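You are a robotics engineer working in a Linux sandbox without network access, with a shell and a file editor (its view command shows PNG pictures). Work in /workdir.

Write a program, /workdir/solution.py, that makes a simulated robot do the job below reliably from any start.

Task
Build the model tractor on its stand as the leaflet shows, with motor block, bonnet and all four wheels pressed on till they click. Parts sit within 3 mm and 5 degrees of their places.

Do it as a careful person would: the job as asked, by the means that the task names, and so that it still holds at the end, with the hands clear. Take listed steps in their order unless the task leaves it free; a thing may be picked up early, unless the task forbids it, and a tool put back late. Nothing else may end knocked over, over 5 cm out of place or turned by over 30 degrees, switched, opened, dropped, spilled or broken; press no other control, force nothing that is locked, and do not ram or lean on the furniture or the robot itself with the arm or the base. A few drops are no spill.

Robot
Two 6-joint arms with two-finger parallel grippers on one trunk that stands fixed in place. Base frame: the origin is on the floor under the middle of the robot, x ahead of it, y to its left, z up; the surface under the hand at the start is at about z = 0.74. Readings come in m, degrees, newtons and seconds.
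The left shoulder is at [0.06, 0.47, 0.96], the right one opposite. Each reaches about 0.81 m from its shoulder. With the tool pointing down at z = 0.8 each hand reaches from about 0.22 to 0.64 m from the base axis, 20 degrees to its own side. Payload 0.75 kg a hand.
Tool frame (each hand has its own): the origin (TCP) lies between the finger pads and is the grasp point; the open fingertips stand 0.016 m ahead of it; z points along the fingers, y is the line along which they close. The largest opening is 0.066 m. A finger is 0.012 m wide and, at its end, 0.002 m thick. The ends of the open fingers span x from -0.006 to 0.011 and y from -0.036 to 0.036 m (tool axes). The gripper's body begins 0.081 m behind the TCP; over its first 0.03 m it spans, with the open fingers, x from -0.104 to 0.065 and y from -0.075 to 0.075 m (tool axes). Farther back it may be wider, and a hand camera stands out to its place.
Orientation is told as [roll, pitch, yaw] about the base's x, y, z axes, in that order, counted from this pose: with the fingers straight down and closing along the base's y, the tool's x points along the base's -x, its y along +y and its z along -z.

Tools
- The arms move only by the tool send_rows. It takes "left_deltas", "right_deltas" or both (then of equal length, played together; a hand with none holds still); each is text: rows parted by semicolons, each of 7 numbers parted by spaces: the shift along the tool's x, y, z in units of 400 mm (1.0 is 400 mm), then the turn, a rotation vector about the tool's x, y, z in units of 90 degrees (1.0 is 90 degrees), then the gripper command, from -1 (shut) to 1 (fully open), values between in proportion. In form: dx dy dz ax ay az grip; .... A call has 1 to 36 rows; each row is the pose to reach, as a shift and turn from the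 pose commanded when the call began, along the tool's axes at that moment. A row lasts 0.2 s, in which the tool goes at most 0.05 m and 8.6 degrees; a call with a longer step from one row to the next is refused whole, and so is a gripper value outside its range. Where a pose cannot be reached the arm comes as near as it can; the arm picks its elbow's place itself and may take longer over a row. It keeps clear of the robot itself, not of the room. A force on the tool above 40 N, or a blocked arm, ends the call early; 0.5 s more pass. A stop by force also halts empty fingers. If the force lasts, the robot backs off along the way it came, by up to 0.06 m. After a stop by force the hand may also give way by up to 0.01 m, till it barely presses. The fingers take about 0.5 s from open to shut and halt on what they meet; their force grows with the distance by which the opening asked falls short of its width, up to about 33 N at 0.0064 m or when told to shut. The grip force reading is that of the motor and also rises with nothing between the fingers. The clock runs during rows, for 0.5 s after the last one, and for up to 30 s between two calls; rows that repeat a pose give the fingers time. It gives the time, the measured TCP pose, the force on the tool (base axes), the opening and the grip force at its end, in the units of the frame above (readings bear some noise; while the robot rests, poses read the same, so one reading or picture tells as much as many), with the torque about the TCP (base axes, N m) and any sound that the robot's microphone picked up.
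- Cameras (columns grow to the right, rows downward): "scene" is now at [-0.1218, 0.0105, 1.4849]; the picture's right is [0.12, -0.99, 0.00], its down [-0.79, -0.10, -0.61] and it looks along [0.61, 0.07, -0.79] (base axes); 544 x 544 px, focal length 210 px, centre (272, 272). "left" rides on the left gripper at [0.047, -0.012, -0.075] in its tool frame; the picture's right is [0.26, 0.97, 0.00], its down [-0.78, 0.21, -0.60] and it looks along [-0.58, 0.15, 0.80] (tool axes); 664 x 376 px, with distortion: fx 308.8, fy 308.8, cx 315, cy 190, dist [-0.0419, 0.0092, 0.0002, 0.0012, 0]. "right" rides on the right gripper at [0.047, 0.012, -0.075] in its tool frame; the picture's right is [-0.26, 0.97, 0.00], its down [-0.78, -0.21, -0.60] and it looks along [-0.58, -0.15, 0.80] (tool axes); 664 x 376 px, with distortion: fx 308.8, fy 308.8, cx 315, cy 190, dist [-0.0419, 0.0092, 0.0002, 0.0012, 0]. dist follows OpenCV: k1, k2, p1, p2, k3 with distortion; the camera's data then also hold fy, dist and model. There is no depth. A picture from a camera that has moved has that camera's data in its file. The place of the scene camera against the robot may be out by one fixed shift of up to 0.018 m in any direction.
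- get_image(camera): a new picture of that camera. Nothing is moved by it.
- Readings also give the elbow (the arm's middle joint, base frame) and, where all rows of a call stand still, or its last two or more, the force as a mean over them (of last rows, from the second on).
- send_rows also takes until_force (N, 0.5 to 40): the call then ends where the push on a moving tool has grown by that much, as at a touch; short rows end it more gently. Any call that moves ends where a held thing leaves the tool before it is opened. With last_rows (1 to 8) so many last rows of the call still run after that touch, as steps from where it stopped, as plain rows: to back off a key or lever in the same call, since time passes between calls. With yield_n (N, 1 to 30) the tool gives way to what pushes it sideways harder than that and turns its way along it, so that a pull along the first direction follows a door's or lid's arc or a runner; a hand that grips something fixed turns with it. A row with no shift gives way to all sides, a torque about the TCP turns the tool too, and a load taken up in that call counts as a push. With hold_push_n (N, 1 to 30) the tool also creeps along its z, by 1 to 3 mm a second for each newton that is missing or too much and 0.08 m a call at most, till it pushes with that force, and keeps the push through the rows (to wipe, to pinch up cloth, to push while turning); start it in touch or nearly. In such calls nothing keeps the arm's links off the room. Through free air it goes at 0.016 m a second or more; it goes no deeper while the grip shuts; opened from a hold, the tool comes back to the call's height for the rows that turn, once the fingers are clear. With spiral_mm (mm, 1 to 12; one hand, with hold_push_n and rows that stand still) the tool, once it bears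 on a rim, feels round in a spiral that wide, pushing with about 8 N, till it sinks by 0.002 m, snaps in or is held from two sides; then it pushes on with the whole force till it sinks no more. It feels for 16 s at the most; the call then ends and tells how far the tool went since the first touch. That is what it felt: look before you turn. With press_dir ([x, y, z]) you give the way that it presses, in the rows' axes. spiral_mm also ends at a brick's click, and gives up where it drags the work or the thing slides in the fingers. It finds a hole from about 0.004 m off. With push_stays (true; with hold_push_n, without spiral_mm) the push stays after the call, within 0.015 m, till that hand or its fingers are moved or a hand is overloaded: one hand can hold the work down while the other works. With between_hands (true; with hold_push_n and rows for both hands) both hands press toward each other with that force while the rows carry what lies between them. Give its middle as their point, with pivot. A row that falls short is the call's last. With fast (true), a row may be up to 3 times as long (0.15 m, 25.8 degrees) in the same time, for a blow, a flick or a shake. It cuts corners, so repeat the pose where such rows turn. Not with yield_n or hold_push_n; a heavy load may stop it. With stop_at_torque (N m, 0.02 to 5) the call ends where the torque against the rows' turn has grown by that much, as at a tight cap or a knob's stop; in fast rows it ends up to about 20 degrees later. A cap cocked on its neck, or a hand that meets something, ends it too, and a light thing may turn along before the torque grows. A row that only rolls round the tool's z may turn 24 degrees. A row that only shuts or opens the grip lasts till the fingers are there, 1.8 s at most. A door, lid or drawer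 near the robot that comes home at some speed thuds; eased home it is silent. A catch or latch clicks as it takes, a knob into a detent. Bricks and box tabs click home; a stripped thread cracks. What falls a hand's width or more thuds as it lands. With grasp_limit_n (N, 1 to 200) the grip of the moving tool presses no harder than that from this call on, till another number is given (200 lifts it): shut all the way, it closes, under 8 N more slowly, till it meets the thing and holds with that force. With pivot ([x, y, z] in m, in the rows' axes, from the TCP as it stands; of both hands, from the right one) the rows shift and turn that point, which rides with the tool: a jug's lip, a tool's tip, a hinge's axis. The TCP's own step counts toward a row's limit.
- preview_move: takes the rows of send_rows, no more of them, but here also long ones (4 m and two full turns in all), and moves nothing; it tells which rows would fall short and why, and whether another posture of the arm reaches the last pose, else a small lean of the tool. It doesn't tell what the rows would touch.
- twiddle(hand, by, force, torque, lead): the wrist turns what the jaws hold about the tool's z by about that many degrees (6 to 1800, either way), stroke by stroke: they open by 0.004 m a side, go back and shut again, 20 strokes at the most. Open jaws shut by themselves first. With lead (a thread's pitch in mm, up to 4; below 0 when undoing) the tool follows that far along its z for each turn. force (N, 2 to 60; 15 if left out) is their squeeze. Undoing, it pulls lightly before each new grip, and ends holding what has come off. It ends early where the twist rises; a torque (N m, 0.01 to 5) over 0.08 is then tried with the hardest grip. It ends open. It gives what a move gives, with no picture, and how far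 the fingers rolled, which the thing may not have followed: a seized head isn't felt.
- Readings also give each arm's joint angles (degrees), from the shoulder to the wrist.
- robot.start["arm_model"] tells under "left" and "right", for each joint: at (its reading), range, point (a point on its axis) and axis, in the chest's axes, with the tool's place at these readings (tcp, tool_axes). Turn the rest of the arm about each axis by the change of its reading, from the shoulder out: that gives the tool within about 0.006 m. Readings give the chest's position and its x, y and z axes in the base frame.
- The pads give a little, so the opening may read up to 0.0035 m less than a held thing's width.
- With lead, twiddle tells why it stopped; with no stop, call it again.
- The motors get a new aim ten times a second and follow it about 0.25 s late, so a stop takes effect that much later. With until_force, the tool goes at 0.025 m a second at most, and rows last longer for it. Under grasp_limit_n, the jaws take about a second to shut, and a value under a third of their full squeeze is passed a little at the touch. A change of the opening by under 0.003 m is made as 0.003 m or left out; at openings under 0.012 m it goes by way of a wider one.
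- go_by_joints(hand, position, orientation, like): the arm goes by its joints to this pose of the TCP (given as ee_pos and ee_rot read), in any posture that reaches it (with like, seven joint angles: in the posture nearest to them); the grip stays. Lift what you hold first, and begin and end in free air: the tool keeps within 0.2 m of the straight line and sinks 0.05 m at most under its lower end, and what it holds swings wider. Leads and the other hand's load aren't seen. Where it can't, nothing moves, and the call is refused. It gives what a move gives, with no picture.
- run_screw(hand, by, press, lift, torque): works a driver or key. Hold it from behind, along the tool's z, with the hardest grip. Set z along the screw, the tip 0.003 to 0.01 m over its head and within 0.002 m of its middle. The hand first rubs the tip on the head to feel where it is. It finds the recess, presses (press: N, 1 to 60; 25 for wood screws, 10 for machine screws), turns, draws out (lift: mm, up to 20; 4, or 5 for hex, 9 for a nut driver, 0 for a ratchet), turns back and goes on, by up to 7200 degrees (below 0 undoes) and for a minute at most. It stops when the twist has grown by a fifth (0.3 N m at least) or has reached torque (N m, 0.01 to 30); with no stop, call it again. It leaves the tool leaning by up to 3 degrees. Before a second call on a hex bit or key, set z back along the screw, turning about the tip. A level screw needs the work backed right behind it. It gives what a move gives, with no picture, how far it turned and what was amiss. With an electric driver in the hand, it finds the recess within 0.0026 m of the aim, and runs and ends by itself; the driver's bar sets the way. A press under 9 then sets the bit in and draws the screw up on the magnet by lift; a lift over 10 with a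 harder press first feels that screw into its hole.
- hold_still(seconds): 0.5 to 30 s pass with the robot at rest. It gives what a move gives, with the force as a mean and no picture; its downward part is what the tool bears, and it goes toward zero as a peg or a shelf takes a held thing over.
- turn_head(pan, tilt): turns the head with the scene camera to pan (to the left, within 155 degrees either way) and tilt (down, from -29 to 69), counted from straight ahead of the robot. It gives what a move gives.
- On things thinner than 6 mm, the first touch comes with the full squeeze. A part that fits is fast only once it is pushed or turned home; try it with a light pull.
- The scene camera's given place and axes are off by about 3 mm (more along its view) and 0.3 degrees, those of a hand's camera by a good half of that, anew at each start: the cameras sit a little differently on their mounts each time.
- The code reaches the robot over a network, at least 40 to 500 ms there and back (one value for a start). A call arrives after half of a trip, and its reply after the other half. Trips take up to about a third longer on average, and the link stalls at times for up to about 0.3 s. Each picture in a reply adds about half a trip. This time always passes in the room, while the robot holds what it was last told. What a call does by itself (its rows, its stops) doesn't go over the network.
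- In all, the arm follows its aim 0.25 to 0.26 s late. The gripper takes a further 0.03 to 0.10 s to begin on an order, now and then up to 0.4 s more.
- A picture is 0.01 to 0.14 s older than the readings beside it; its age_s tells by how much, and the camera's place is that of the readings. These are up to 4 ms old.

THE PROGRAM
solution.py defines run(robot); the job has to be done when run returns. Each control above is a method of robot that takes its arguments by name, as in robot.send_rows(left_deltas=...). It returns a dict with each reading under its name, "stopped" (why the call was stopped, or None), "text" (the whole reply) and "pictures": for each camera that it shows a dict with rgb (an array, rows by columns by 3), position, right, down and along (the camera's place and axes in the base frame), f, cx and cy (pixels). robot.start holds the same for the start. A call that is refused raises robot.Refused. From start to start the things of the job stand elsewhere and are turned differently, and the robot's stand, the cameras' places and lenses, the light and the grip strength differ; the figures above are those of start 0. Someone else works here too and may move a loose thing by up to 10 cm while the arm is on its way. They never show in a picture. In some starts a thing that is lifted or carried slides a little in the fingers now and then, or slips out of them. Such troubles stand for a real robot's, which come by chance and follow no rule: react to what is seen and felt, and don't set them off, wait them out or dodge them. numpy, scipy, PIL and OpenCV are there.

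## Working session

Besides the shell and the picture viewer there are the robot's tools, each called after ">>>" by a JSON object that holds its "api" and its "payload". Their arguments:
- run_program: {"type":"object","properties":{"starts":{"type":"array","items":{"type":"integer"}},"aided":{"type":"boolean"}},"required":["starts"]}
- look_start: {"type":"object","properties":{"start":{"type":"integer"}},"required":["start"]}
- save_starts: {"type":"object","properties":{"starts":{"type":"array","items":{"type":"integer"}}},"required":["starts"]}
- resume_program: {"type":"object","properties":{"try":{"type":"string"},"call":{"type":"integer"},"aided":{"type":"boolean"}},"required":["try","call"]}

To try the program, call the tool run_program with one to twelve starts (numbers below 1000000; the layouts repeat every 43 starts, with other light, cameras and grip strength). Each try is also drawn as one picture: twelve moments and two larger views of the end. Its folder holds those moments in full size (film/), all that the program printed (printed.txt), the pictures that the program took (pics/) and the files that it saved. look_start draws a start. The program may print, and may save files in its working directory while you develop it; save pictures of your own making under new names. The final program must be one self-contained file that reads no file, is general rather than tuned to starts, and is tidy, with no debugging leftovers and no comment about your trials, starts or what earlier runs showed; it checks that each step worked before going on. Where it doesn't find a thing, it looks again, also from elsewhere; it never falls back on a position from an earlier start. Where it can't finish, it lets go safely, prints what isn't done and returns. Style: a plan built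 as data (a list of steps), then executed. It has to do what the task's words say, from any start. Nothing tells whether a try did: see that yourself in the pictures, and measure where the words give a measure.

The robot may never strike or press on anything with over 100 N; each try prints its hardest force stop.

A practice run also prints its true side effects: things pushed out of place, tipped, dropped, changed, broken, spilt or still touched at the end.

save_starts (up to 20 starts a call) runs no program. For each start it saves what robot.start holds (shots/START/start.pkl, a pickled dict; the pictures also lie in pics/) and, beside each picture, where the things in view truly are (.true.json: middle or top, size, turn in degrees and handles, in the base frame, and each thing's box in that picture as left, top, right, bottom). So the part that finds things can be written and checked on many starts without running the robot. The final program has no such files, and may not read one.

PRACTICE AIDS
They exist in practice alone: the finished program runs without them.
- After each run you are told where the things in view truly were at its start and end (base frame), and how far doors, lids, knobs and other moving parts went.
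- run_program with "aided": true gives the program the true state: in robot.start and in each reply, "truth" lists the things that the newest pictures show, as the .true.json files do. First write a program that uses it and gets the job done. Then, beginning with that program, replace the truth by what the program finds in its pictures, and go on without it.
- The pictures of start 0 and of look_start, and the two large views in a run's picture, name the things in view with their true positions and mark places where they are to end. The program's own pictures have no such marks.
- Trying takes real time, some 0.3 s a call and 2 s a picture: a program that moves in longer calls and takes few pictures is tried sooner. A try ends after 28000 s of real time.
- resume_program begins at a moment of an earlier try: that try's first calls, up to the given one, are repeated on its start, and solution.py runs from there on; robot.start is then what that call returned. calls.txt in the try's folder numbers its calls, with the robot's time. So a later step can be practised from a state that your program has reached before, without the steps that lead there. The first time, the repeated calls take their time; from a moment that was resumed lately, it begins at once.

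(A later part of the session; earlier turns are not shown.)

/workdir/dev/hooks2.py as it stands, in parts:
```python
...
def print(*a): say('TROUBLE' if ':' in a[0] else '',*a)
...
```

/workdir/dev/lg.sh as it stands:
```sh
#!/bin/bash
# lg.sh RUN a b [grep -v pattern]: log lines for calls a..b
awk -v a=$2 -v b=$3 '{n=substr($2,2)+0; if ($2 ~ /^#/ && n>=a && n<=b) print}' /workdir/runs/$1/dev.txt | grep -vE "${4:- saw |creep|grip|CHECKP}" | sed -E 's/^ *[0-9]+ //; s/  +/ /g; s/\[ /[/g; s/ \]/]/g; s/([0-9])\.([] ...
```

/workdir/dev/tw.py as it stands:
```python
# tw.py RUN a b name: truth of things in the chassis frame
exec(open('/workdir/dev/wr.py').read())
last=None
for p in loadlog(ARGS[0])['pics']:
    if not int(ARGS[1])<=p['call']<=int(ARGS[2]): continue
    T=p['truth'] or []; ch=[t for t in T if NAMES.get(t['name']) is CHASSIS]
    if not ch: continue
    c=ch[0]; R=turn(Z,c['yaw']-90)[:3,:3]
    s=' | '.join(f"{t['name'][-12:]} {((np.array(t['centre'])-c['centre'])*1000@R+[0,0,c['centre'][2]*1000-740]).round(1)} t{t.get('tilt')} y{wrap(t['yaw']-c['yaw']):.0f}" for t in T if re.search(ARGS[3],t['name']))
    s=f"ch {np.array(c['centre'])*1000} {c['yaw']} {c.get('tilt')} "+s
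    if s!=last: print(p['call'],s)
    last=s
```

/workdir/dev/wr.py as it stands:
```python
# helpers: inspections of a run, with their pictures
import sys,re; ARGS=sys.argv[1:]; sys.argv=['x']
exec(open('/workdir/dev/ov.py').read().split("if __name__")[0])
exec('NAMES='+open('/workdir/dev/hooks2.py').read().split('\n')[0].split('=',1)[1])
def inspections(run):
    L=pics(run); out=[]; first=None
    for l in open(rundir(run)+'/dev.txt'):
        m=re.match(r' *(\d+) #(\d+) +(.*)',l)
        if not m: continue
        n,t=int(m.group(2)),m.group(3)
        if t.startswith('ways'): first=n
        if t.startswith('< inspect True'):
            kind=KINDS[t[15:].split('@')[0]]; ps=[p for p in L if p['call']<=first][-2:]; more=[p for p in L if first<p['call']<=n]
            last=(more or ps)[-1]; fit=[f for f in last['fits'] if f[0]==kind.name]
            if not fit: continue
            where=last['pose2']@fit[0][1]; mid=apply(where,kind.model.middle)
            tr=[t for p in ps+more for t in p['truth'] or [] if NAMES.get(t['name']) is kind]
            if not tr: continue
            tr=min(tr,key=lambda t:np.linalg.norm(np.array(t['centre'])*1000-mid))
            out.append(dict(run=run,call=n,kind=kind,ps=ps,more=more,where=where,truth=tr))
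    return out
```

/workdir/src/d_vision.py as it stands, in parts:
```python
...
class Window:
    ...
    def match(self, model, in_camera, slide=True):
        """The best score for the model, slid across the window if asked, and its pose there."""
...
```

View /workdir/v/m.png

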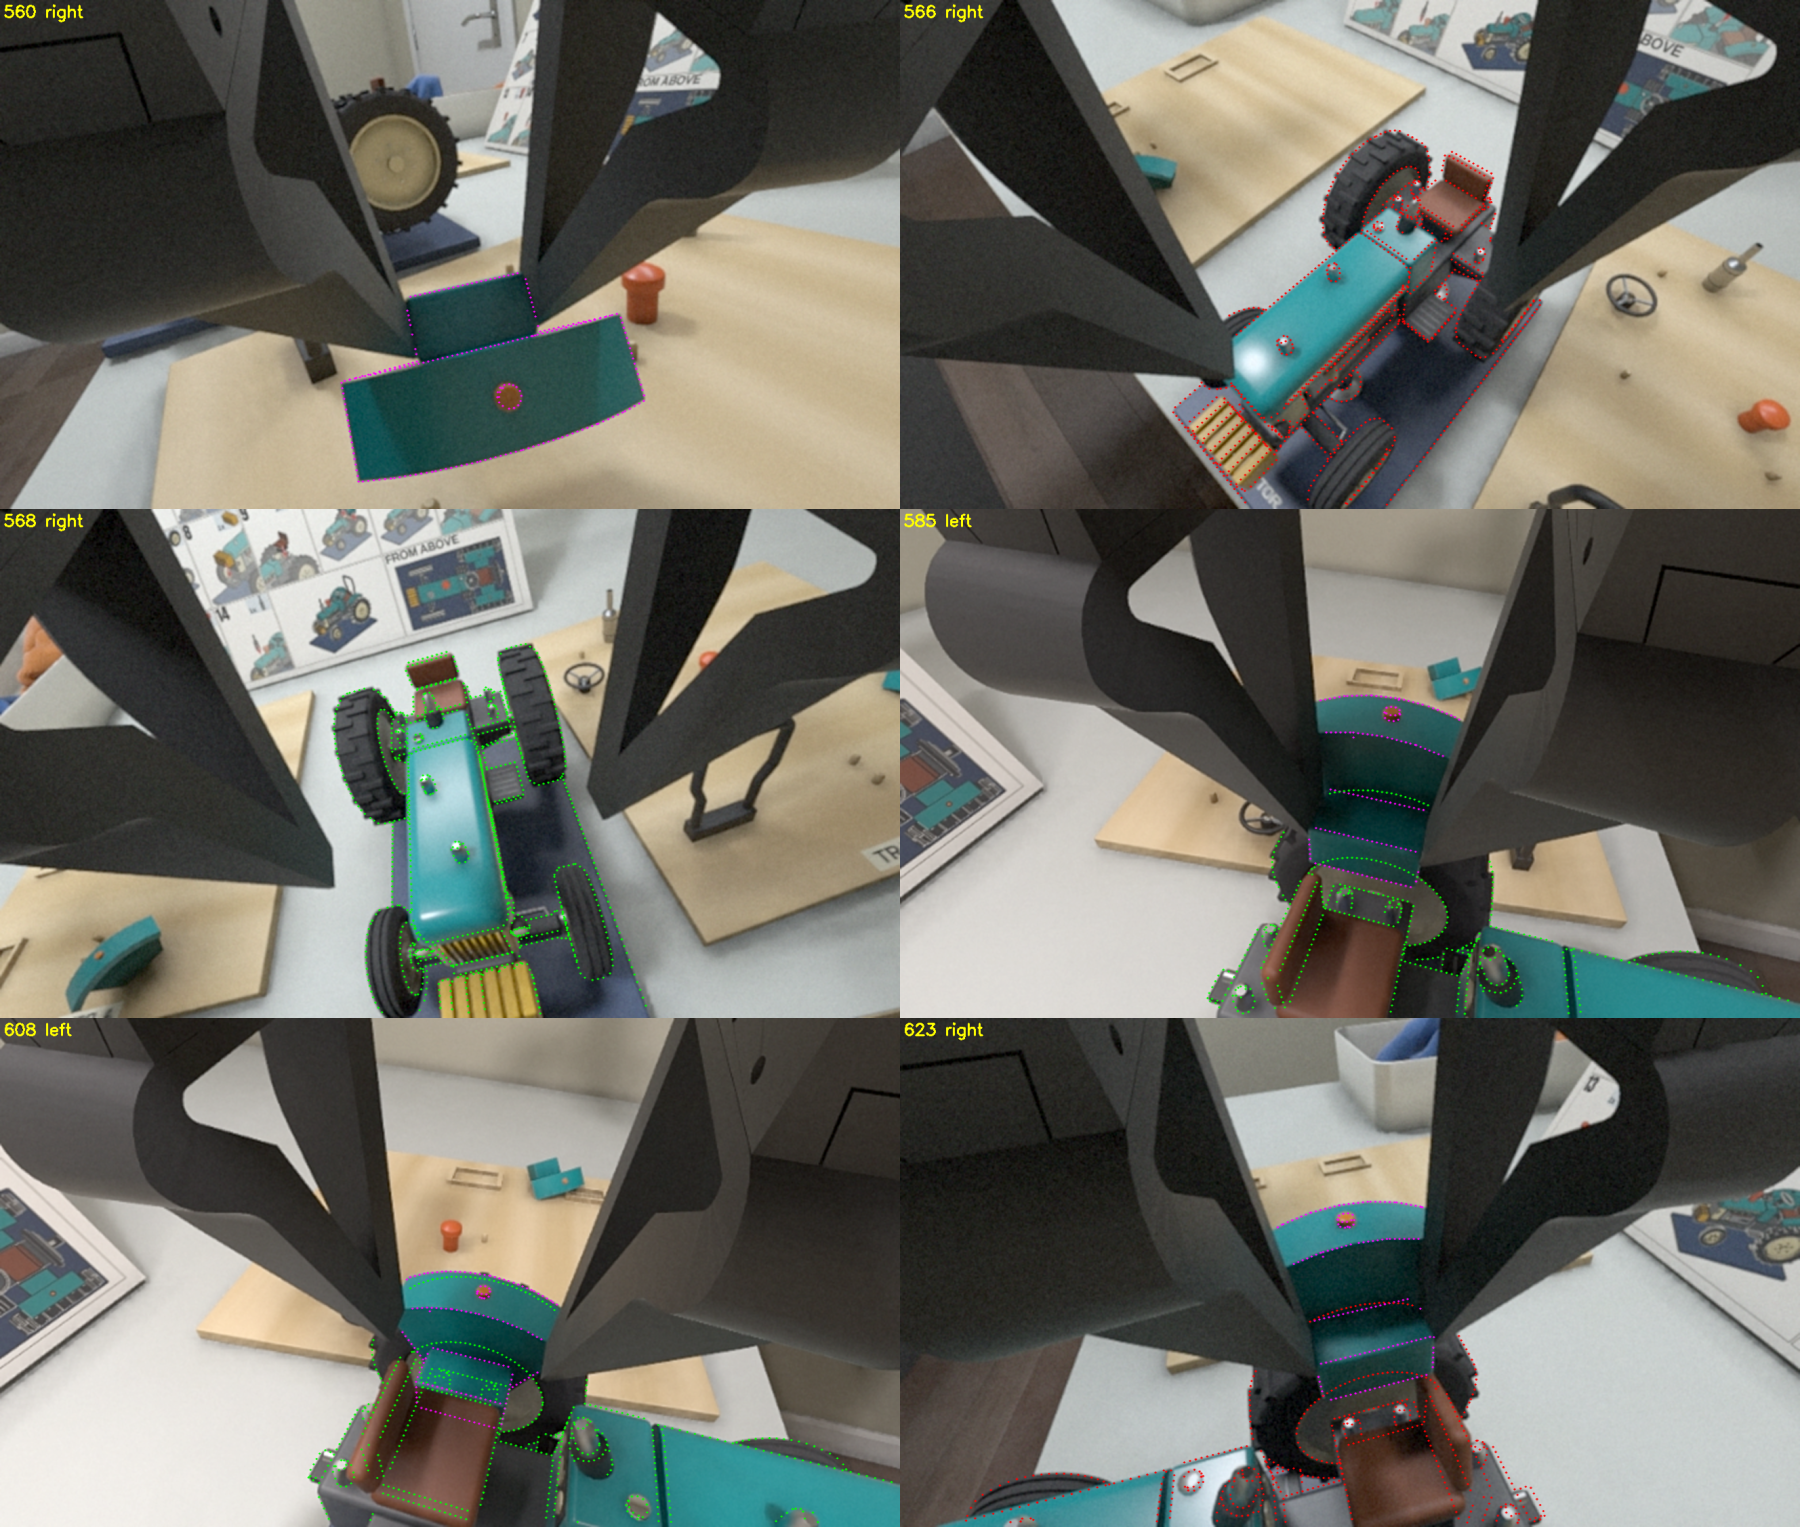

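```bash
cd /workdir; cat dev/en.py; cat > dev/fr.py <<'EOF'
import re,glob,sys,numpy as np
np.set_printoptions(precision=1,suppress=True)
rows=[]
num=lambda s:np.array(s.split(),float)
for d in sorted(glob.glob('/workdir/runs/0*_start*')):
    if not re.match(sys.argv[1],d.split('/')[-1]): continue
    try: L=open(d+'/dev.txt').read().split('\n')
    except: continue
    kind=None
    for i,l in enumerate(L):
        m=re.search(r'FITTING ([a-z ]+) (left|right)',l)
        if m: kind,arm=m.groups()
        m=re.search(r'f.push 5 +\[(.*?)\]',l)
        if m: before=num(m.group(1)); stop=''
        if 'the tool went' in l or 'tool went since' in l: stop='S' if 'sank' in l else 'c' if 'snap' in l else 'g' if 'stopped' in l else '-'
        m=re.search(r'#(\d+) +feel_round went \[(.*?)\] press \[(.*?)\] dt (\d+)',l)
        if m:
            e=[re.search(r'f.engage (True|False) \[(.*?)\]',x) for x in L[i+1:i+4]]; e=[x for x in e if x]
            if not e: continue
            rows.append(dict(run=d.split('/')[-1],call=int(m.group(1)),kind=kind,arm=arm,before=before,went=num(m.group(2)),press=num(m.group(3)),dt=int(m.group(4)),ok=e[0].group(1)=='True',after=num(e[0].group(2)),stop=stop))
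if __name__=='__main__':
  from collections import defaultdict
  G=defaultdict(list)
  for r in rows: G[r['kind']].append(r)
  for k,v in G.items():
    print('==',k,len(v),'ok',sum(r['ok'] for r in v))
    if 'wheel' in k and 'steer' not in k: continue
    s=''
    for r in v:
        if r['ok']: continue
        u=r['press'][:2]/np.linalg.norm(r['press'][:2]); w=r['went']
        s+=' (%.0f,%.0f,%.0f|%.2f%s)'%(w[:2]@u,w[0]*-u[1]+w[1]*u[0],w[2],np.linalg.norm(r['press'][:2]),r['stop'])
    print(s)
EOF
python3 dev/fr.py '01[67]'
```

```text
import re,sys,glob
def nums(s): return [float(x) for x in re.findall(r'-?\d+\.?\d*',s)]
tot={}
for d in sorted(glob.glob(f'/workdir/runs/{sys.argv[1]}_start*/dev.txt')):
    out=[]; cur=None
    for l in open(d):
        m=re.match(r' *(\d+) #(\d+) +(.*)',l)
        if not m: continue
        n,t=m.group(2),m.group(3)
        if t.startswith('FITTING'): kind=t[8:].split(' left')[0].split(' right')[0]; cur=[f"{kind[:7]}#{n}{'L' if ' left' in t else 'R'}"]; out.append(cur); first=True; spi=''
        elif t.startswith('f.push 5') and cur and first: p=nums(t.split('[')[1].split(']')[0]); first=False
        elif t.startswith('feel_round') and cur and not first: spi='~'
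        elif t.startswith('f.engage'):
            q=nums(t.split('[')[1].split(']')[0]); ok='True' in t
            cur.append(f"({p[0]:.0f},{p[1]:.0f},{p[2]:.0f})"+(f"~({q[0]:.0f},{q[1]:.0f},{q[2]:.0f})" if spi else '')+('' if ok else 'X'))
            s=tot.setdefault(kind,[0,0,0]); s[0]+=1; s[1]+=not spi; s[2]+=ok; first=True; spi=''
        elif t.startswith(('f.slide_on','f.press_home')) and 'False' in t: cur.append(t.split()[0][2:]+'X'+t.split('[')[1].split(']')[0].replace('  ',' '))
        elif t.startswith('< sits False') and cur: cur.append('NOSIT')
    print(d.split('_start')[1].split('/')[0],' | '.join(' '.join(c) for c in out if len(sys.argv)<3 or len(c)>2))
print(tot)
== ballast 26 ok 10
 (4,-4,-1|0.48-) (9,-7,-1|0.48-) (9,-7,-0|0.48-) (1,1,-0|0.48S) (7,-5,-1|0.48-) (8,3,1|0.47-) (11,16,-8|0.49S) (9,-4,1|0.48-) (5,2,-1|0.37-) (4,2,0|0.39-) (4,4,-1|0.37-) (-1,1,-4|0.38-) (1,-8,-2|0.40-) (2,2,0|0.40-) (4,-9,-1|0.39-) (-6,-1,0|0.40-)
== seat 6 ok 6

== mudguard 38 ok 17
 (8,2,-0|0.39-) (8,3,-6|0.38S) (5,-9,-3|0.38-) (9,-11,-2|0.38-) (6,-10,-3|0.38S) (6,-11,-6|0.40S) (0,-4,-7|0.38S) (3,-4,-0|0.40-) (2,-2,-0|0.39-) (1,1,-0|0.41-) (1,-1,-0|0.36-) (3,-5,1|0.36-) (3,-3,0|0.37-) (1,-2,-0|0.39-) (-2,-3,-6|0.42-) (-3,2,-2|0.38-) (-2,-1,-6|0.30-) (3,-7,0|0.18S) (14,-12,0|0.12-) (1,-0,-0|0.13S) (6,-1,-1|0.49S)
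== motor block 16 ok 9
 (6,1,-3|0.42-) (2,-2,0|0.43-) (1,2,-1|0.37-) (3,0,-1|0.46-) (1,1,-2|0.47-) (4,-1,-0|0.49-) (10,1,0|0.48-)
== dash 8 ok 7
 (5,-9,-0|0.42-)
== bonnet 26 ok 12
 (1,-4,-2|0.37S) (4,-2,-2|0.33-) (7,4,-5|0.37S) (7,3,-0|0.34-) (1,3,-6|0.30S) (2,4,-6|0.28S) (-7,-8,-1|0.31-) (-2,-5,0|0.31-) (-4,-12,-0|0.32-) (2,-5,-1|0.34-) (3,-0,-5|0.38S) (2,-1,-6|0.38S) (1,1,-6|0.38S) (1,-3,-5|0.35S)
== steering wheel 8 ok 4
 (6,2,-2|0.78-) (9,-3,-4|0.84S) (83,15,-42|0.80-) (43,-14,-18|0.78S)
== air cleaner 6 ok 6

== exhaust 10 ok 8
 (14,2,-10|0.42S) (2,1,-0|0.37-)
== rear wheel 19 ok 14
== front wheel 20 ok 15
== grille 6 ok 6

== roll bar 5 ok 4
 (4,-3,-9|0.43-)
```

```bash
cd /workdir; grep -l "feel_round went" runs/*/dev.txt | cut -d/ -f2 | cut -d_ -f1 | uniq -c | tr '\n' ' '; echo; grep -h "press = unit\|hold_push_n" runs/01[0-5]_start*/solution.py | sort | uniq -c; cat > /tmp/t2.py <<'EOF'
import sys; sys.argv=['x','0']; __name__='m'
exec(open('/workdir/dev/fr.py').read())
for arm in('left','right'):
  for ok in (False,True):
    s=''; A=[]
    for r in rows:
        if r['arm']!=arm or r['ok']!=ok or 'wheel' in r['kind'] or (not ok and r['went'][2]<-2.5): continue
        u=r['press'][:2]/np.linalg.norm(r['press'][:2]); w=r['went']; a=(w[:2]@u,w[0]*-u[1]+w[1]*u[0]); A.append(a+(r['dt'],))
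        s+=' %s%s(%.0f,%.0f|%d)'%(r['kind'][:3],r['run'][1:3],*a,r['dt'])
    print(arm,ok,len(A),'median',np.median(A,0),'std',np.std(A,0)); 
    if not ok: print(s)
for k in set(r['kind'] for r in rows):
    v=[r for r in rows if r['kind']==k]; e=np.array([np.linalg.norm(r['before'][:2]) for r in v]); ok=np.array([r['ok'] for r in v])
    print(k,[(f'{a}-{b}',int(ok[(e>=a)&(e<b)].sum()),int(((e>=a)&(e<b)).sum())) for a,b in((0,1.5),(1.5,2.5),(2.5,4),(4,99))])
EOF
python3 /tmp/t2.py
```

```text
     11 016      12 017 
     12         self.rig.play(arm, [arm.aim] * 10, hold_push_n=4, press_dir=(-self.way @ arm.aim[:3, :3]).tolist(), **manner)
      4     f.rig.play(arm,[arm.aim]*2,hold_push_n=force,spiral_mm=width,press_dir=[float(x) for x in d])
left False 20 median [ 4.3 -1.1 18. ] std [3.7 4.4 2.2]
 bal16(4,-4|18) bal16(9,-7|13) bal16(9,-7|12) bal16(1,1|14) bal16(7,-5|18) bal16(8,3|14) bal16(9,-4|14) bon16(7,3|18) mud17(8,2|18) bal17(5,2|18) bal17(4,2|18) bal17(4,4|18) mot17(2,-2|18) bal17(1,-8|18) bal17(2,2|18) bal17(4,-9|18) bal17(-6,-1|18) mud17(6,-1|16) mot17(1,2|18) das17(5,-9|12)
left True 46 median [ 1.2 -0.   9.5] std [1.5 1.2 5.6]
right False 23 median [ 2.1 -2.4 18. ] std [4.4 4.2 2.9]
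 bon16(1,-4|10) bon16(4,-2|18) mud17(9,-11|18) mud17(3,-4|18) mud17(2,-2|18) mud17(1,1|18) mud17(1,-1|18) mud17(3,-5|18) mud17(3,-3|18) mud17(1,-2|18) mud17(-3,2|18) mud17(3,-7|13) mud17(14,-12|9) mud17(1,-0|10) exh17(2,1|18) bon17(-7,-8|18) bon17(-2,-5|18) bon17(-4,-12|17) bon17(2,-5|18) mot17(3,0|18) mot17(1,1|18) mot17(4,-1|18) mot17(10,1|18)
right True 39 median [ 0.9 -1.   9. ] std [1.2 1.4 4.2]
grille [('0-1.5', 3, 3), ('1.5-2.5', 3, 3), ('2.5-4', 0, 0), ('4-99', 0, 0)]
front wheel [('0-1.5', 13, 14), ('1.5-2.5', 2, 5), ('2.5-4', 0, 1), ('4-99', 0, 0)]
bonnet [('0-1.5', 9, 20), ('1.5-2.5', 3, 5), ('2.5-4', 0, 1), ('4-99', 0, 0)]
rear wheel [('0-1.5', 12, 13), ('1.5-2.5', 2, 5), ('2.5-4', 0, 0), ('4-99', 0, 1)]
dash [('0-1.5', 5, 5), ('1.5-2.5', 2, 2), ('2.5-4', 0, 0), ('4-99', 0, 1)]
mudguard [('0-1.5', 11, 11), ('1.5-2.5', 5, 6), ('2.5-4', 1, 4), ('4-99', 0, 17)]
motor block [('0-1.5', 7, 12), ('1.5-2.5', 2, 3), ('2.5-4', 0, 1), ('4-99', 0, 0)]
exhaust [('0-1.5', 5, 7), ('1.5-2.5', 3, 3), ('2.5-4', 0, 0), ('4-99', 0, 0)]
steering wheel [('0-1.5', 3, 3), ('1.5-2.5', 0, 1), ('2.5-4', 1, 2), ('4-99', 0, 2)]
air cleaner [('0-1.5', 4, 4), ('1.5-2.5', 2, 2), ('2.5-4', 0, 0), ('4-99', 0, 0)]
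roll bar [('0-1.5', 3, 3), ('1.5-2.5', 1, 1), ('2.5-4', 0, 1), ('4-99', 0, 0)]
ballast [('0-1.5', 5, 11), ('1.5-2.5', 2, 4), ('2.5-4', 3, 11), ('4-99', 0, 0)]
seat [('0-1.5', 3, 3), ('1.5-2.5', 3, 3), ('2.5-4', 0, 0), ('4-99', 0, 0)]
```

```bash
cd /workdir; cat > /tmp/t3.py <<'EOF'
import re,glob,numpy as np
np.set_printoptions(precision=1,suppress=True)
num=lambda s:np.array(s.replace(',',' ').split(),float)
for pre in ('015','01[67]'):
  A={'left':[], 'right':[]}
  for d in sorted(glob.glob(f'/workdir/runs/{pre}_start*')):
    try: L=open(d+'/dev.txt').read().split('\n')
    except: continue
    pos=None
    for i,l in enumerate(L):
        m=re.search(r'FITTING ([a-z ]+) (left|right)',l)
        if m: kind,arm=m.groups()
        m=re.search(r'tool went since the first touch: \[(.*?)\]',l)
        if m and any('f.engage' in x for x in L[i:i+5]) and 'wheel' not in kind:
            w=num(m.group(1))*1000; s=1 if arm=='left' else -1
            x={'ballast':275,'mudguard':415,'seat':415,'roll bar':440}.get(kind,335)
            u=np.array([x-60,-470*s]); u=u/np.linalg.norm(u)
            if w[2]>-2.5: A[arm].append((w[:2]@u,s*(w[0]*-u[1]+w[1]*u[0])))
  for arm,v in A.items(): print(pre,arm,len(v),'outward,forward median',np.median(v,0),'mean',np.mean(v,0),'std',np.std(v,0)); print(' '.join('(%.0f,%.0f)'%x for x in v))
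EOF
python3 /tmp/t3.py; grep -h -B3 -A12 "def engage" runs/015_start0/solution.py | head -50
```

```text
015 left 9 outward,forward median [-2.5 -0.7] mean [-3.2 -3.1] std [3.8 6.4]
(-0,0) (-2,-1) (3,10) (-6,-7) (-7,-10) (-8,-10) (-7,-10) (0,0) (-1,-1)
015 right 5 outward,forward median [-0.3 -0.5] mean [0.3 1.2] std [2.2 2.6]
(3,-1) (-1,4) (-3,4) (3,-0) (-0,-1)
01[67] left 36 outward,forward median [-2.5  0.4] mean [-3.2  1.3] std [3.5 2.9]
(-4,3) (-9,7) (-9,7) (-2,-1) (-7,5) (-9,-3) (-10,4) (-2,2) (-4,1) (0,-0) (1,-0) (1,-0) (-2,1) (-7,-1) (-8,-0) (-0,-0) (-2,0) (-7,-1) (-5,-1) (-5,-2) (-0,-0) (-3,2) (0,0) (-5,7) (-2,-3) (-7,6) (4,2) (-5,2) (1,-3) (-0,0) (-1,1) (1,-0) (-1,1) (-1,1) (-4,2) (-5,9)
01[67] right 29 outward,forward median [-2.1 -1. ] mean [-1.9 -2.6] std [3.1 4.8]
(-1,2) (0,-0) (-1,-4) (-4,-1) (-10,-9) (-4,-3) (-2,-1) (-1,2) (-0,0) (-3,-2) (-4,-2) (-0,-2) (3,1) (-4,-4) (-2,1) (3,-7) (-1,-18) (1,-1) (-2,1) (4,-10) (0,-6) (-1,-13) (-3,-4) (-2,1) (-2,2) (-3,1) (-1,2) (-5,-1) (-10,0)
        arm.lose_aim()
        self.bench.check_load(arm)

    def engage(self):
        """Lowers the part from just over the pegs and, if it lands on them, feels round. True if it has gone on."""
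        for clearance in (11, 4):
            self.bench.creep(self.arm, self.tool_at(self.tip + clearance))
        self.bench.move(self.arm, [self.tool_at(self.tip)], 3.0)
        self.feel()
        if self.height > self.tip - 3.5:
            self.feel(spiral_mm=4)
        self.rig.resync(self.arm)
        self.bench.chassis.loosen(spread((1, 1, 0), (0, 0, 0.5)), self.bench.chassis.pose)
        return self.height <= self.tip - 3

    def slide_on(self):
```

```bash
cd /workdir; cat > /tmp/t4.py <<'EOF'
import re,glob,numpy as np
from collections import defaultdict
np.set_printoptions(precision=1,suppress=True,linewidth=200)
num=lambda s:np.array(s.replace(',',' ').split(),float)
T=defaultdict(list); pairs=[]
for d in sorted(glob.glob(f'/workdir/runs/01[67]_start*')):
    try: L=open(d+'/dev.txt').read().split('\n')
    except: continue
    seq=[]
    def flush():
        if len(seq)>2: print(d[-10:],kind,arm,' '.join(seq))
    for i,l in enumerate(L):
        m=re.search(r'FITTING ([a-z ]+) (left|right)',l)
        if m: 
            flush(); kind,arm=m.groups(); seq=[]; prev=None
        m=re.search(r'creep \[(.*?)\]',l)
        if m: c=num(m.group(1))
        m=re.search(r'f.push 5 +\[(.*?)\]',l)
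        if m:
            b=num(m.group(1)); tip={'rear wheel':16.5,'front wheel':9.6}.get(kind,8); on=b[2]<=tip-3.5
            e=[x for x in L[i:i+6] if 'f.engage' in x]; ok=bool(e) and 'True' in e[0]
            T[kind].append((np.linalg.norm(c[:2]),np.linalg.norm(b[:2]),on,b[2]-tip))
            seq.append('c%.1f(%.1f,%.1f,%.0f)%s'%(np.linalg.norm(c[:2]),*b,'' if ok else 'X'))
            if prev is not None and not on and b[2]<tip+3: pairs.append((prev,b[:2]))
            prev=b[:2] if not on and b[2]<tip+3 else None
    flush()
for k,v in T.items():
    v=np.array(v); off=v[:,2]==0
    print(k,len(v),'direct %.2f'%v[:,2].mean(),'creep res',np.percentile(v[:,0],[50,90]),'after push (landed)',np.percentile(v[off,1],[50,90]),'z',np.percentile(v[off,3],[10,50,90]))
P=np.array(pairs); print(len(P),'rms',np.sqrt((P[:,1]**2).sum(1).mean()),'rms of diff',np.sqrt(((P[:,1]-P[:,0])**2).sum(1).mean()))
EOF
python3 /tmp/t4.py
```

```text
016_start0 ballast left c1.7(0.9,-2.7,8)X c1.0(0.1,0.8,7)X c2.3(-0.1,0.1,8)X c2.3(-0.3,-1.2,8)X
016_start0 ballast left c1.1(-1.0,-1.0,8)X c2.6(-2.8,1.3,7)X c1.7(-1.6,2.4,8)X c1.1(-2.0,1.6,7)X
016_start2 rear wheel right c0.3(0.9,1.2,16)X c1.5(0.9,1.6,16)X c0.6(-0.2,-1.2,10)
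016_start3 front wheel left c0.6(-0.1,-1.2,10)X c1.1(-2.4,-2.0,10)X c0.9(0.5,0.7,8)
016_start5 bonnet right c2.3(-1.6,0.3,10)X c1.3(2.9,1.4,10)X c0.1(0.1,-0.6,10)
016_start7 bonnet left c0.4(0.3,0.7,12)X c0.5(0.4,0.6,10)X c0.6(0.0,-0.2,11)X c0.9(-0.2,1.1,11)X
17_start44 mudguard right c9.8(1.4,10.3,27)X c4.8(-0.4,4.7,18)X c5.4(-2.2,5.0,18)X c6.2(-2.6,5.9,18)X
17_start44 mudguard right c3.5(-0.5,3.2,18)X c6.6(-4.7,4.8,15)X c6.4(-6.7,6.7,8)X c4.8(-6.2,6.7,9)X
17_start44 mudguard right c3.0(-2.8,4.4,8)X c5.0(-5.5,5.5,8)X c5.3(-6.2,5.9,9)X c6.4(-7.3,6.6,9)X
17_start44 mudguard right c7.5(-8.9,7.2,5)X c2.1(-2.8,4.7,9)X c2.3(-5.1,4.7,8)X c1.3(-0.7,2.3,11)X
17_start44 roll bar right c1.2(2.4,0.8,6)X c0.4(2.8,3.7,-4) c0.3(2.2,-1.5,2)
17_start49 steering wheel right c1.4(-0.6,-2.1,8)X c1.2(-4.3,3.7,-2) c0.6(-4.5,5.4,-1)X c0.6(-3.5,6.3,-2)X
17_start49 steering wheel right c1.0(-1.5,6.9,-4)X c0.9(-1.4,8.6,-3)X c0.8(0.8,7.2,-6)X c0.3(-1.3,7.8,1)X
17_start49 steering wheel right c0.4(-2.6,-8.8,-5)X c0.8(-3.0,-5.7,-0)X c0.6(-5.3,-5.4,-6)X c1.2(-3.0,-5.7,-3)X
17_start49 steering wheel right c1.8(9.2,-2.0,4)X c2.1(7.1,-4.6,-3)X c1.5(5.2,-4.0,-1)X c1.0(8.3,-1.9,-0)X
17_start54 ballast left c0.7(-0.7,-2.0,7)X c1.5(-1.5,-0.4,7)X c0.9(-0.1,-0.1,8)X c2.9(2.9,-2.1,12)X
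17_start56 mudguard right c0.5(1.5,-0.7,13)X c36.9(1.2,29.3,27)X c23.0(0.3,23.3,28)X c20.6(0.6,19.8,28)X
17_start58 ballast left c1.5(2.1,-1.5,7)X c2.2(1.8,-2.2,7)X c1.7(0.0,-0.9,8)X c1.8(-2.3,2.7,6)X
17_start60 bonnet right c1.4(1.1,0.9,10)X c0.7(-0.1,-0.1,8)X c0.4(0.7,0.4,9)X c0.6(-0.8,-0.6,10)X
17_start61 bonnet right c1.0(1.0,0.2,10)X c1.4(1.2,-0.6,11)X c1.3(-0.9,0.9,11)X c0.9(-0.9,-0.7,7)
17_start61 exhaust right c0.6(-1.3,-1.0,7) c0.2(0.4,-0.3,7) c0.9(-0.7,-0.5,3) c0.8(-0.6,-0.3,4)
17_start73 motor block right c0.6(-1.1,-0.5,7)X c1.1(0.6,-0.6,9)X c1.2(-0.3,-1.9,9)X c1.3(0.6,-0.5,9)X
ballast 34 direct 0.24 creep res [1.7 2.5] after push (landed) [1.9 3.3] z [-2.3 -0.6  0.3]
seat 14 direct 0.64 creep res [1.2 2.3] after push (landed) [1.3 2.3] z [-2.1 -0.7 -0.2]
mudguard 56 direct 0.32 creep res [1.5 6.5] after push (landed) [ 3.5 10.7] z [-2.7  0.7 12.9]
roll bar 17 direct 0.71 creep res [1.1 2.1] after push (landed) [1.3 2.2] z [-2.6 -1.5  0.6]
rear wheel 39 direct 0.51 creep res [0.7 1.9] after push (landed) [0.9 1.7] z [-2.8 -0.9  0.1]
front wheel 39 direct 0.49 creep res [0.8 1.4] after push (landed) [1.2 2.2] z [-2.7 -1.2  0.1]
motor block 22 direct 0.27 creep res [1.1 1.8] after push (landed) [1.3 1.8] z [-1.4  0.8  1.5]
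grille 10 direct 0.40 creep res [1.  1.6] after push (landed) [1.3 1.7] z [-2.  -1.4  0.6]
dash 16 direct 0.50 creep res [0.9 1.6] after push (landed) [1.1 2.3] z [-2.7 -1.2  0.2]
bonnet 29 direct 0.07 creep res [0.9 1.6] after push (landed) [1.  1.6] z [-0.6  1.8  3. ]
steering wheel 31 direct 0.74 creep res [1.2 2.1] after push (landed) [2.4 4.4] z [-3.1 -0.3  0.8]
air cleaner 13 direct 0.54 creep res [1.2 1.6] after push (landed) [0.5 1.9] z [-2.  -0.4 -0.1]
exhaust 15 direct 0.33 creep res [0.9 2. ] after push (landed) [1.3 1.8] z [-2.3 -0.2  1.5]
39 rms 3.546359635833155 rms of diff 3.3296646477786114
```

```bash
cd /workdir; cat > /tmp/t5.py <<'EOF'
import re,glob,numpy as np
from collections import defaultdict
np.set_printoptions(precision=1,suppress=True,linewidth=200)
num=lambda s:np.array(s.replace(',',' ').split(),float)
T=defaultdict(lambda:defaultdict(list))
for d in sorted(glob.glob(f'/workdir/runs/01[567]_start*')):
    try: L=open(d+'/dev.txt').read().split('\n')
    except: continue
    for l in L:
        m=re.search(r'FITTING ([a-z ]+) (left|right)',l)
        if m: kind,arm=m.groups()
        m=re.search(r'f.(engage|slide_on) (True|False) \[(.*?)\] r\[(.*?)\]',l)
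        if m: T[kind][m.group(1)+m.group(2)[0]].append(np.r_[num(m.group(3)),num(m.group(4))])
for k in ('motor block','grille','dash','bonnet','seat','mudguard','ballast','roll bar','exhaust','steering wheel','air cleaner'):
    for w in('engageT','slide_onT','slide_onF'):
        v=np.array(T[k][w])
        if len(v)>1: print(k[:8],w,len(v),np.median(v,0),'mad',1.48*np.median(abs(v-np.median(v,0)),0))
EOF
python3 /tmp/t5.py; dev/lg.sh 017_start56 640 692 'grip|CHECKP|brace|route|ways' 170 | tail -42 | head -26;  dev/lg.sh 017_start61 750 819 'saw|creep|grip|CHECKP|brace|route|ways' 170 | head -24
```

```text
motor bl engageT 25 [-0.2  0.4  2.1  0.2 -0.1  0.2] mad [1.2 0.6 0.6 0.4 0.6 0.3]
motor bl slide_onT 25 [-0.4  0.1  1.4  0.  -0.2  0.1] mad [0.7 0.4 0.6 0.4 0.7 0.3]
grille engageT 29 [ 0.1  0.6  0.   0.1 -0.1  0. ] mad [0.9 0.9 1.  0.3 0.4 0.3]
grille slide_onT 19 [ 0.   0.1 -0.3  0.3 -0.1  0.1] mad [0.4 0.3 1.3 0.6 0.9 0.3]
grille slide_onF 10 [  9.2   0.5  -2.8   0.1 -13.7  -0.5] mad [1.3 1.1 2.  2.4 2.1 1. ]
dash engageT 25 [0.7 0.1 0.2 0.2 0.1 0. ] mad [0.7 0.4 0.7 0.6 0.4 0.3]
dash slide_onT 25 [ 0.2 -0.1  0.3  0.2  0.2 -0.1] mad [0.3 0.3 0.3 0.7 0.3 0.3]
bonnet engageT 23 [ 0.5 -0.2  2.7  0.  -0.4 -0.1] mad [1.6 0.7 0.6 0.4 0.6 0.4]
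bonnet slide_onT 22 [-0.1 -0.2  2.9 -0.5 -0.8 -0.3] mad [1.6 0.5 0.9 1.4 1.6 0.4]
seat engageT 15 [-0.7  0.1  0.7  0.1  0.2  0. ] mad [0.9 0.6 2.5 0.4 0.1 0.3]
seat slide_onT 15 [-1.2  0.1  0.   0.1  0.4  0. ] mad [0.4 0.3 0.3 0.6 0.4 0.4]
mudguard engageT 36 [ 0.2  0.   1.3 -0.1 -0.1 -0.1] mad [0.5 0.9 1.3 0.4 0.2 0.3]
mudguard slide_onT 34 [ 0.   0.   0.8 -0.1 -0.1  0. ] mad [0.3 0.4 0.6 0.6 0.4 0.4]
mudguard slide_onF 2 [ 1.  -1.3  2.5  0.8  0.5 -0.3] mad [1.9 3.1 0.  1.4 0.1 0.2]
ballast engageT 22 [ 0.2 -0.1 -0.2 -0.1  0.1  0.1] mad [1.3 0.9 1.6 0.4 0.1 0.1]
ballast slide_onT 19 [ 0.3  0.1 -1.1 -0.2 -0.1  0.1] mad [1.5 0.7 0.7 0.6 0.6 0.4]
ballast slide_onF 3 [-12.7   4.5  -0.2   0.6  -0.3   0.3] mad [0.6 8.4 0.  0.9 1.  0.1]
roll bar engageT 16 [ 0.5  0.2 -0.3  0.1  0.   0. ] mad [1.4 1.3 1.4 0.6 0.7 0.2]
roll bar slide_onT 14 [ 0.6 -0.2 -1.1  0.  -0.2  0.1] mad [1.  0.6 1.1 0.5 0.6 0.4]
roll bar slide_onF 2 [ 4.5  2.  -9.5  0.8 -5.3 -1.1] mad [ 3.6 12.1 11.1  1.8  5.5  0.2]
exhaust engageT 13 [-0.3 -0.5  0.8  0.   0.1  0.1] mad [0.6 0.9 2.4 0.4 0.4 0.4]
exhaust slide_onT 8 [ 0.  -0.6  0.7 -0.3  0.6  0.2] mad [0.9 0.5 1.  0.2 0.8 1.3]
exhaust slide_onF 5 [-0.6 -0.2  3.3  0.  -0.2 -0.7] mad [0.4 0.9 0.1 0.7 0.7 0.4]
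steering engageT 13 [ 1.  -1.4  0.6 -0.3  0.1 -0.1] mad [2.4 1.3 1.5 0.3 0.4 0.3]
steering slide_onT 12 [ 0.5 -0.3 -0.2  0.   0.2 -0.2] mad [1.  1.1 0.6 0.7 0.7 0.4]
air clea engageT 13 [ 0.4 -0.7 -0.1  0.1  0.3  0. ] mad [0.6 0.7 1.5 0.3 0.4 0.1]
air clea slide_onT 12 [ 0.2 -0.8 -0.6  0.1  0.5 -0.2] mad [0.7 1.  0.8 0.1 0.6 0.3]
#655 f.watch True [3.1 0.6 30.7] r[-25.3 -4.5 -3.4] F [0 2 -5] 
#658 saw l chassis 0.39 823 [0.6 0.1 -0.2] [-0 0 0]
#658 saw l mudguard 0.36 58 [-0.7 -1.5 0.9] [-0.9 -0 -0.4]
#659 f.witness True [1.7 -2.1 35.9] r[-26.5 -4.4 -3.8] F [3 8 -3] 
#660 creep [-7.2 -38.5 0.6] 1.8
#661 >> right hand out of reach, approached as far as the arm can: row 1 (row 1: joint 5 at its end (1 is at the shoulder); short by 0.003 m and 0.0 degrees)
#661 creep [-7.3 -38.5 7.6] 1.8
#662 >> right hand out of reach, approached as far as the arm can: row 3 (row 3: joint 2, 5 at its end (1 is at the shoulder); short by 0.003 m and 0.0 degrees)
#662 creep [-6.2 -36.4 14.6] 2.0
#663 >> right hand out of reach, approached as far as the arm can: row 5 (row 5: joint 2, 5 at its end (1 is at the shoulder); short by 0.003 m and 0.0 degrees) | stopped
#664 f.push 5 [1.2 29.3 26.8] r[-4 0.6 1.3] F [0 3 2] 
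#665 >> right hand out of reach, approached as far as the arm can: row 10 (row 10: joint 2, 5 at its end (1 is at the shoulder); short by 0.0 m and 0.0 degrees) | the rig
#666 feel_round went [-3.1 6.4 0.2] press [-0.18 -0.01 -0.98] dt 13
#666 f.engage False [5.1 23.4 26.9] r[-6.4 1.9 6] F [3 7 2] 
#668 saw r mudguard 0.33 194 [-0.1 -4.4 2.4] [4.3 1.3 3.6]
#668 saw r chassis 0.3 332 [-0.2 -0.1 0.1] [0 -0.1 0.1]
#668 f.watch True [4.3 20 28.5] r[-2.3 3.6 9.5] F [6 17 6] 
#668 f.witness False [4.3 20 28.5] r[-2.3 3.6 9.5] F [6 17 6] 
#669 creep [-3.8 -22.7 2.3] 2.3
#670 creep [-3.2 -23.9 9.1] 2.0
#671 creep [-3.9 -22.7 16] 2.4
#673 f.push 5 [0.3 23.3 28] r[-2.3 1.2 0.1] F [4 10 12] 
#674 >> right hand out of reach, approached as far as the arm can: row 10 (row 10: joint 2, 5 at its end (1 is at the shoulder); short by 0.0 m and 0.0 degrees) | the rig
#675 feel_round went [-15.1 11 0.5] press [-0.12 -0.01 -0.99] dt 9
#675 f.engage False [16.8 14.5 28.5] r[-3.2 1 3.1] F [-3 -12 1] 
#677 saw r mudguard 0.39 188 [0 -0.3 0.2] [0.6 0 -0]
#751 FITTING exhaust right z [0.01 0.26 -0.97] x [-0 1 0.3]
#753 f.watch True [-2.5 2 36.1] r[0.4 0 0.2] F [-1 -1 -5] 
#758 f.push 5 [-1.3 -1 7.3] r[-0 0 0.1] F [-0 -1 1] 
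#759 >> the right tool went since the first touch: [-0.0002, -0.0024, -0.0009]
#760 feel_round went [-0 -2.3 -6.7] press [-0.21 -0.34 -0.92] dt 18
#760 f.engage True [-0.2 -3 0.6] r[1.2 -0.2 -0.7] F [2 3 2] 
#761 f.push 4 0.0 [-0 -2.9 0.5] r[1.4 -0.3 -0.8] F [7 9 8] 
#763 NOT SEEN right chassis
#763 f.watch False [-0.1 -4.2 -0.9] r[-0.5 0.3 -0.7] F [8 9 4] 
#763 f.slide_on False [-0.1 -4.2 -0.9] r[-0.5 0.3 -0.7] F [8 9 4] 
#765 f.watch True [-0.4 -3.8 27.8] r[-0.7 0.1 -0.9] F [2 1 -6] 
#770 f.witness True [-0.1 -2.8 33.2] r[-0.3 -0.1 -0.9] F [1 1 -4] 
#775 f.push 5 [0.4 -0.3 7.4] r[-0.4 0.3 -0.3] F [-6 -6 6] 
#776 >> the right tool went since the first touch: [-0.0024, -0.0026, -0.009] | stopped in row 10 (right hand): it sank and bears again, or is held from two sides; the co
#777 feel_round went [-2.7 -2.8 -8.9] press [-0.21 -0.35 -0.91] dt 8
#777 f.engage True [-0.6 -4 -1.5] r[-0.7 0.6 0.3] F [3 3 5] 
#778 f.push 4 0.0 [-0.5 -3.9 -1.7] r[-0.6 0.6 -0.2] F [-2 -2 7] 
#780 NOT SEEN right chassis
#780 f.watch False [-0.9 -0.2 3.4] r[1.4 -0.8 -0.7] F [0 -0 5] 
#780 f.slide_on False [-0.9 -0.2 3.4] r[1.4 -0.8 -0.7] F [0 -0 5] 
#782 f.watch True [0.4 0.7 29.6] r[1 -1 -1.8] F [1 1 -5] 
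#786 f.witness True [1 2.2 33.4] r[1.6 -1.2 -1.5] F [1 4 -4] 
#791 f.push 5 [-0.7 -0.5 3.3] r[-0.1 0.1 -0.2] F [-3 -3 6] 
#791 f.engage True [-0.7 -0.5 3.3] r[-0.1 0.1 -0.2] F [-3 -3 6] 
```

```bash
cd /workdir; for r in 017_start60 017_start61 016_start7 016_start5 017_start73; do echo == $r; awk '/FITTING (bonnet|motor)/{p=1} /=====|TROUBLE/{p=0} p' runs/$r/dev.txt | grep -E 'FITT|f.engage|f.push 5|slide_on|press_home' | sed -E 's/^ *[0-9]+ //; s/  +/ /g; s/\[ /[/g; s/ \]/]/g; s/([0-9])\.([] ])/\1\2/g; s/ F \[.*//; s/f\.//' | awk '/FITT/{printf "\n"} {printf "%s; ", $0}' | grep -E 'False'; done; python3 dev/tw.py 017_start60 280 400 'bonnet' | cut -c1-100 | tail -22
```

```text
== 017_start60
#113 FITTING motor block left z [0.27 0.06 -0.96] x [-0.9 -0.2 -0.3]; #120 push 5 [-1.4 0.1 8.9] r[0.2 0.4 -0.1]; #122 engage False [0.8 0.8 7.8] r[-2.6 1.1 1.6]; #129 push 5 [-0.6 1.4 8.4] r[-0.2 -0.1 0.1]; #131 engage True [0.8 0.5 2.5] r[0.2 -0.3 -0.1]; #134 slide_on True [0.8 0.5 2.5] r[-0.7 -0.5 -0]; #137 press_home True [0.9 0.3 1] r[-1.9 -0.8 0.2]; 
#280 FITTING bonnet right z [-0.3 -0.05 -0.95] x [0.9 0.2 -0.3]; #287 push 5 [1.1 0.9 9.6] r[0.2 -0.5 0]; #289 engage False [5.6 -8.8 9] r[1.4 -0.1 -3]; #300 push 5 [-0.1 -0.1 8] r[0.1 -0.2 0]; #302 engage False [4.1 -4.2 8.2] r[0.8 -0.6 -0.6]; #312 push 5 [0.7 0.4 8.6] r[0.2 -0.4 -0.1]; #314 engage False [10.8 -7.7 8.5] r[1.2 -1 -0.8]; #324 push 5 [-0.8 -0.6 9.8] r[-0.3 0.1 -0.3]; #326 engage False [4.9 -1.1 8.7] r[0.5 -0.8 -0.3]; 
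== 017_start61
#257 FITTING bonnet right z [0.27 -0.06 -0.96] x [1 -0 0.3]; #264 push 5 [1 0.2 10.3] r[0.1 -0.4 -0.1]; #266 engage False [-1.6 -1.4 5.1] r[-0.2 -0.5 0.5]; #278 push 5 [1.2 -0.6 10.7] r[-0.1 -0.2 0]; #280 engage False [-1.2 -0.8 5] r[-0.8 0.4 0.7]; #291 push 5 [-0.9 0.9 11] r[0.1 0 -0.1]; #293 engage False [-1 -0.4 5.4] r[0.2 0.3 0.9]; #304 push 5 [-0.9 -0.7 7] r[-0.3 0.1 0.2]; #306 engage True [-0.8 -0.2 4.8] r[-0.3 -0.4 0.9]; #311 slide_on True [-0.5 -0.5 3.9] r[-1.1 -1.2 0.7]; #317 press_home True [-0.8 -0.7 3] r[-2.1 -1.9 1.1]; 
== 016_start7
#132 FITTING motor block left z [-0.01 0 -1] x [1 0 -0]; #139 push 5 [-0.2 0.3 10.8] r[0.1 0.3 -0.1]; #141 engage False [3.3 -5.1 7.8] r[0.1 -1.1 -3.5]; #151 push 5 [0.3 0.3 2.2] r[0.2 -0 -0.2]; #151 engage True [0.3 0.3 2.2] r[0.2 -0 -0.2]; #154 slide_on True [-1.1 0.3 1.1] r[0 -0.3 -0.3]; #157 press_home True [0.3 -0 0.8] r[-0.2 -0.3 -0.2]; 
#299 FITTING bonnet left z [-0.01 0.02 -1] x [1 0 -0]; #306 push 5 [0.3 0.7 12.2] r[0.3 0.2 -0.1]; #308 engage False [6.7 -3.8 7.5] r[-0.7 0.2 1.2]; #319 push 5 [0.4 0.6 10.5] r[0.3 0.1 0.1]; #321 engage False [6 -5.4 10] r[0.3 -1.6 -3.3]; #331 push 5 [0 -0.2 11] r[0.1 -0 0]; #333 engage False [3.5 -0.8 5.5] r[-0.2 -1.4 -1.6]; #343 push 5 [-0.2 1.1 10.6] r[-0.1 0.5 -0.4]; #345 engage False [3.9 -1.1 5.1] r[0.5 -2.9 -1.7]; 
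== 016_start5
#267 FITTING bonnet right z [-0.02 0.01 -1] x [1 -0 -0]; #274 push 5 [-1.6 0.3 10.5] r[-0.2 0.1 -0.4]; #276 engage False [2.4 -0.9 8.4] r[1 -0.5 -0.7]; #287 push 5 [2.9 1.4 10.2] r[-0.4 0.2 -0.1]; #289 engage False [6.1 4.4 8.1] r[1 -0.3 -1.2]; #299 push 5 [0.1 -0.6 10.2] r[0.1 -0.1 -0.3]; #301 engage True [3.6 1 1.6] r[-0.3 -1.5 1]; #304 slide_on True [-1.1 0 3.1] r[-0.7 1.8 -0.2]; #307 press_home True [-1.3 0.2 1.4] r[0.3 1 -0.3]; 
== 017_start73
#157 FITTING motor block right z [0 0.01 -1] x [1 -0 0]; #164 push 5 [-1.1 -0.5 7.4] r[-0.2 0.1 0.1]; #166 engage False [-0 2.1 6] r[-1.1 -1.1 4.5]; #177 push 5 [0.6 -0.6 8.9] r[-0.2 0.1 0]; #179 engage False [0.1 0.3 7.2] r[-0.9 -0.7 2.4]; #189 push 5 [-0.3 -1.9 8.6] r[-0.3 0 0.6]; #191 engage False [2.9 1 8.3] r[-1 -0.6 3.6]; #201 push 5 [0.6 -0.5 8.6] r[0.2 0.3 0.2]; #203 engage False [5.6 7.9 8.7] r[-0.2 0.5 -0.4]; 
#499 FITTING bonnet right z [-0.26 0 -0.97] x [-1 0 0.3]; #506 push 5 [-1.8 -0.6 10.7] r[-0.5 0.2 -0]; #508 engage False [1.9 0.2 5.3] r[-1.5 0.5 -0.6]; #519 push 5 [1.8 0.3 1.3] r[-0 0 -0.1]; #519 engage True [1.8 0.3 1.3] r[-0 0 -0.1]; #522 slide_on True [1.8 -0.2 4.3] r[1.2 -0.1 -0.3]; #525 press_home True [2.4 0.2 2] r[0.7 -0 -0.5]; 
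280 ch [344. -40. 784.] -78.0 0 teal bonnet [-256.   339.6   40. ] t0 y68
282 ch [344. -40. 784.] -78.0 0 teal bonnet [ 30.6  -0.4 136. ] t3 y179
291 ch [344. -40. 784.] -78.0 0 teal bonnet [ 37.9  -9.1 134. ] t1 y176
294 ch [344. -40. 784.] -78.0 0 teal bonnet [ 37.7 -10.1 137. ] t1 y176
304 ch [344. -40. 784.] -78.0 0 teal bonnet [ 36.6  -5.7 133. ] t0 y179
306 ch [344. -40. 784.] -78.0 0 teal bonnet [ 36.4  -6.7 135. ] t0 y179
316 ch [344. -40. 784.] -78.0 0 teal bonnet [ 42.5  -7.  134. ] t0 y178
318 ch [344. -40. 784.] -78.0 0 teal bonnet [ 41.3  -7.8 136. ] t0 y178
329 ch [344. -40. 784.] -78.0 0 teal bonnet [-158.5  293.4   42. ] t6 y68
337 ch [344. -40. 784.] -78.0 0 teal bonnet [-156.5  292.9   20. ] t0 y68
353 ch [344. -40. 784.] -78.0 0 teal bonnet [-156.5  292.9   47. ] t1 y68
355 ch [344. -40. 784.] -78.0 0 teal bonnet [ 31.4  -1.6 137. ] t1 y0
367 ch [344. -40. 784.] -78.0 0 teal bonnet [ 31.8   0.4 108. ] t2 y1
374 ch [344. -40. 784.] -78.0 0 teal bonnet [ 32.8   0.2 107. ] t0 y1
```

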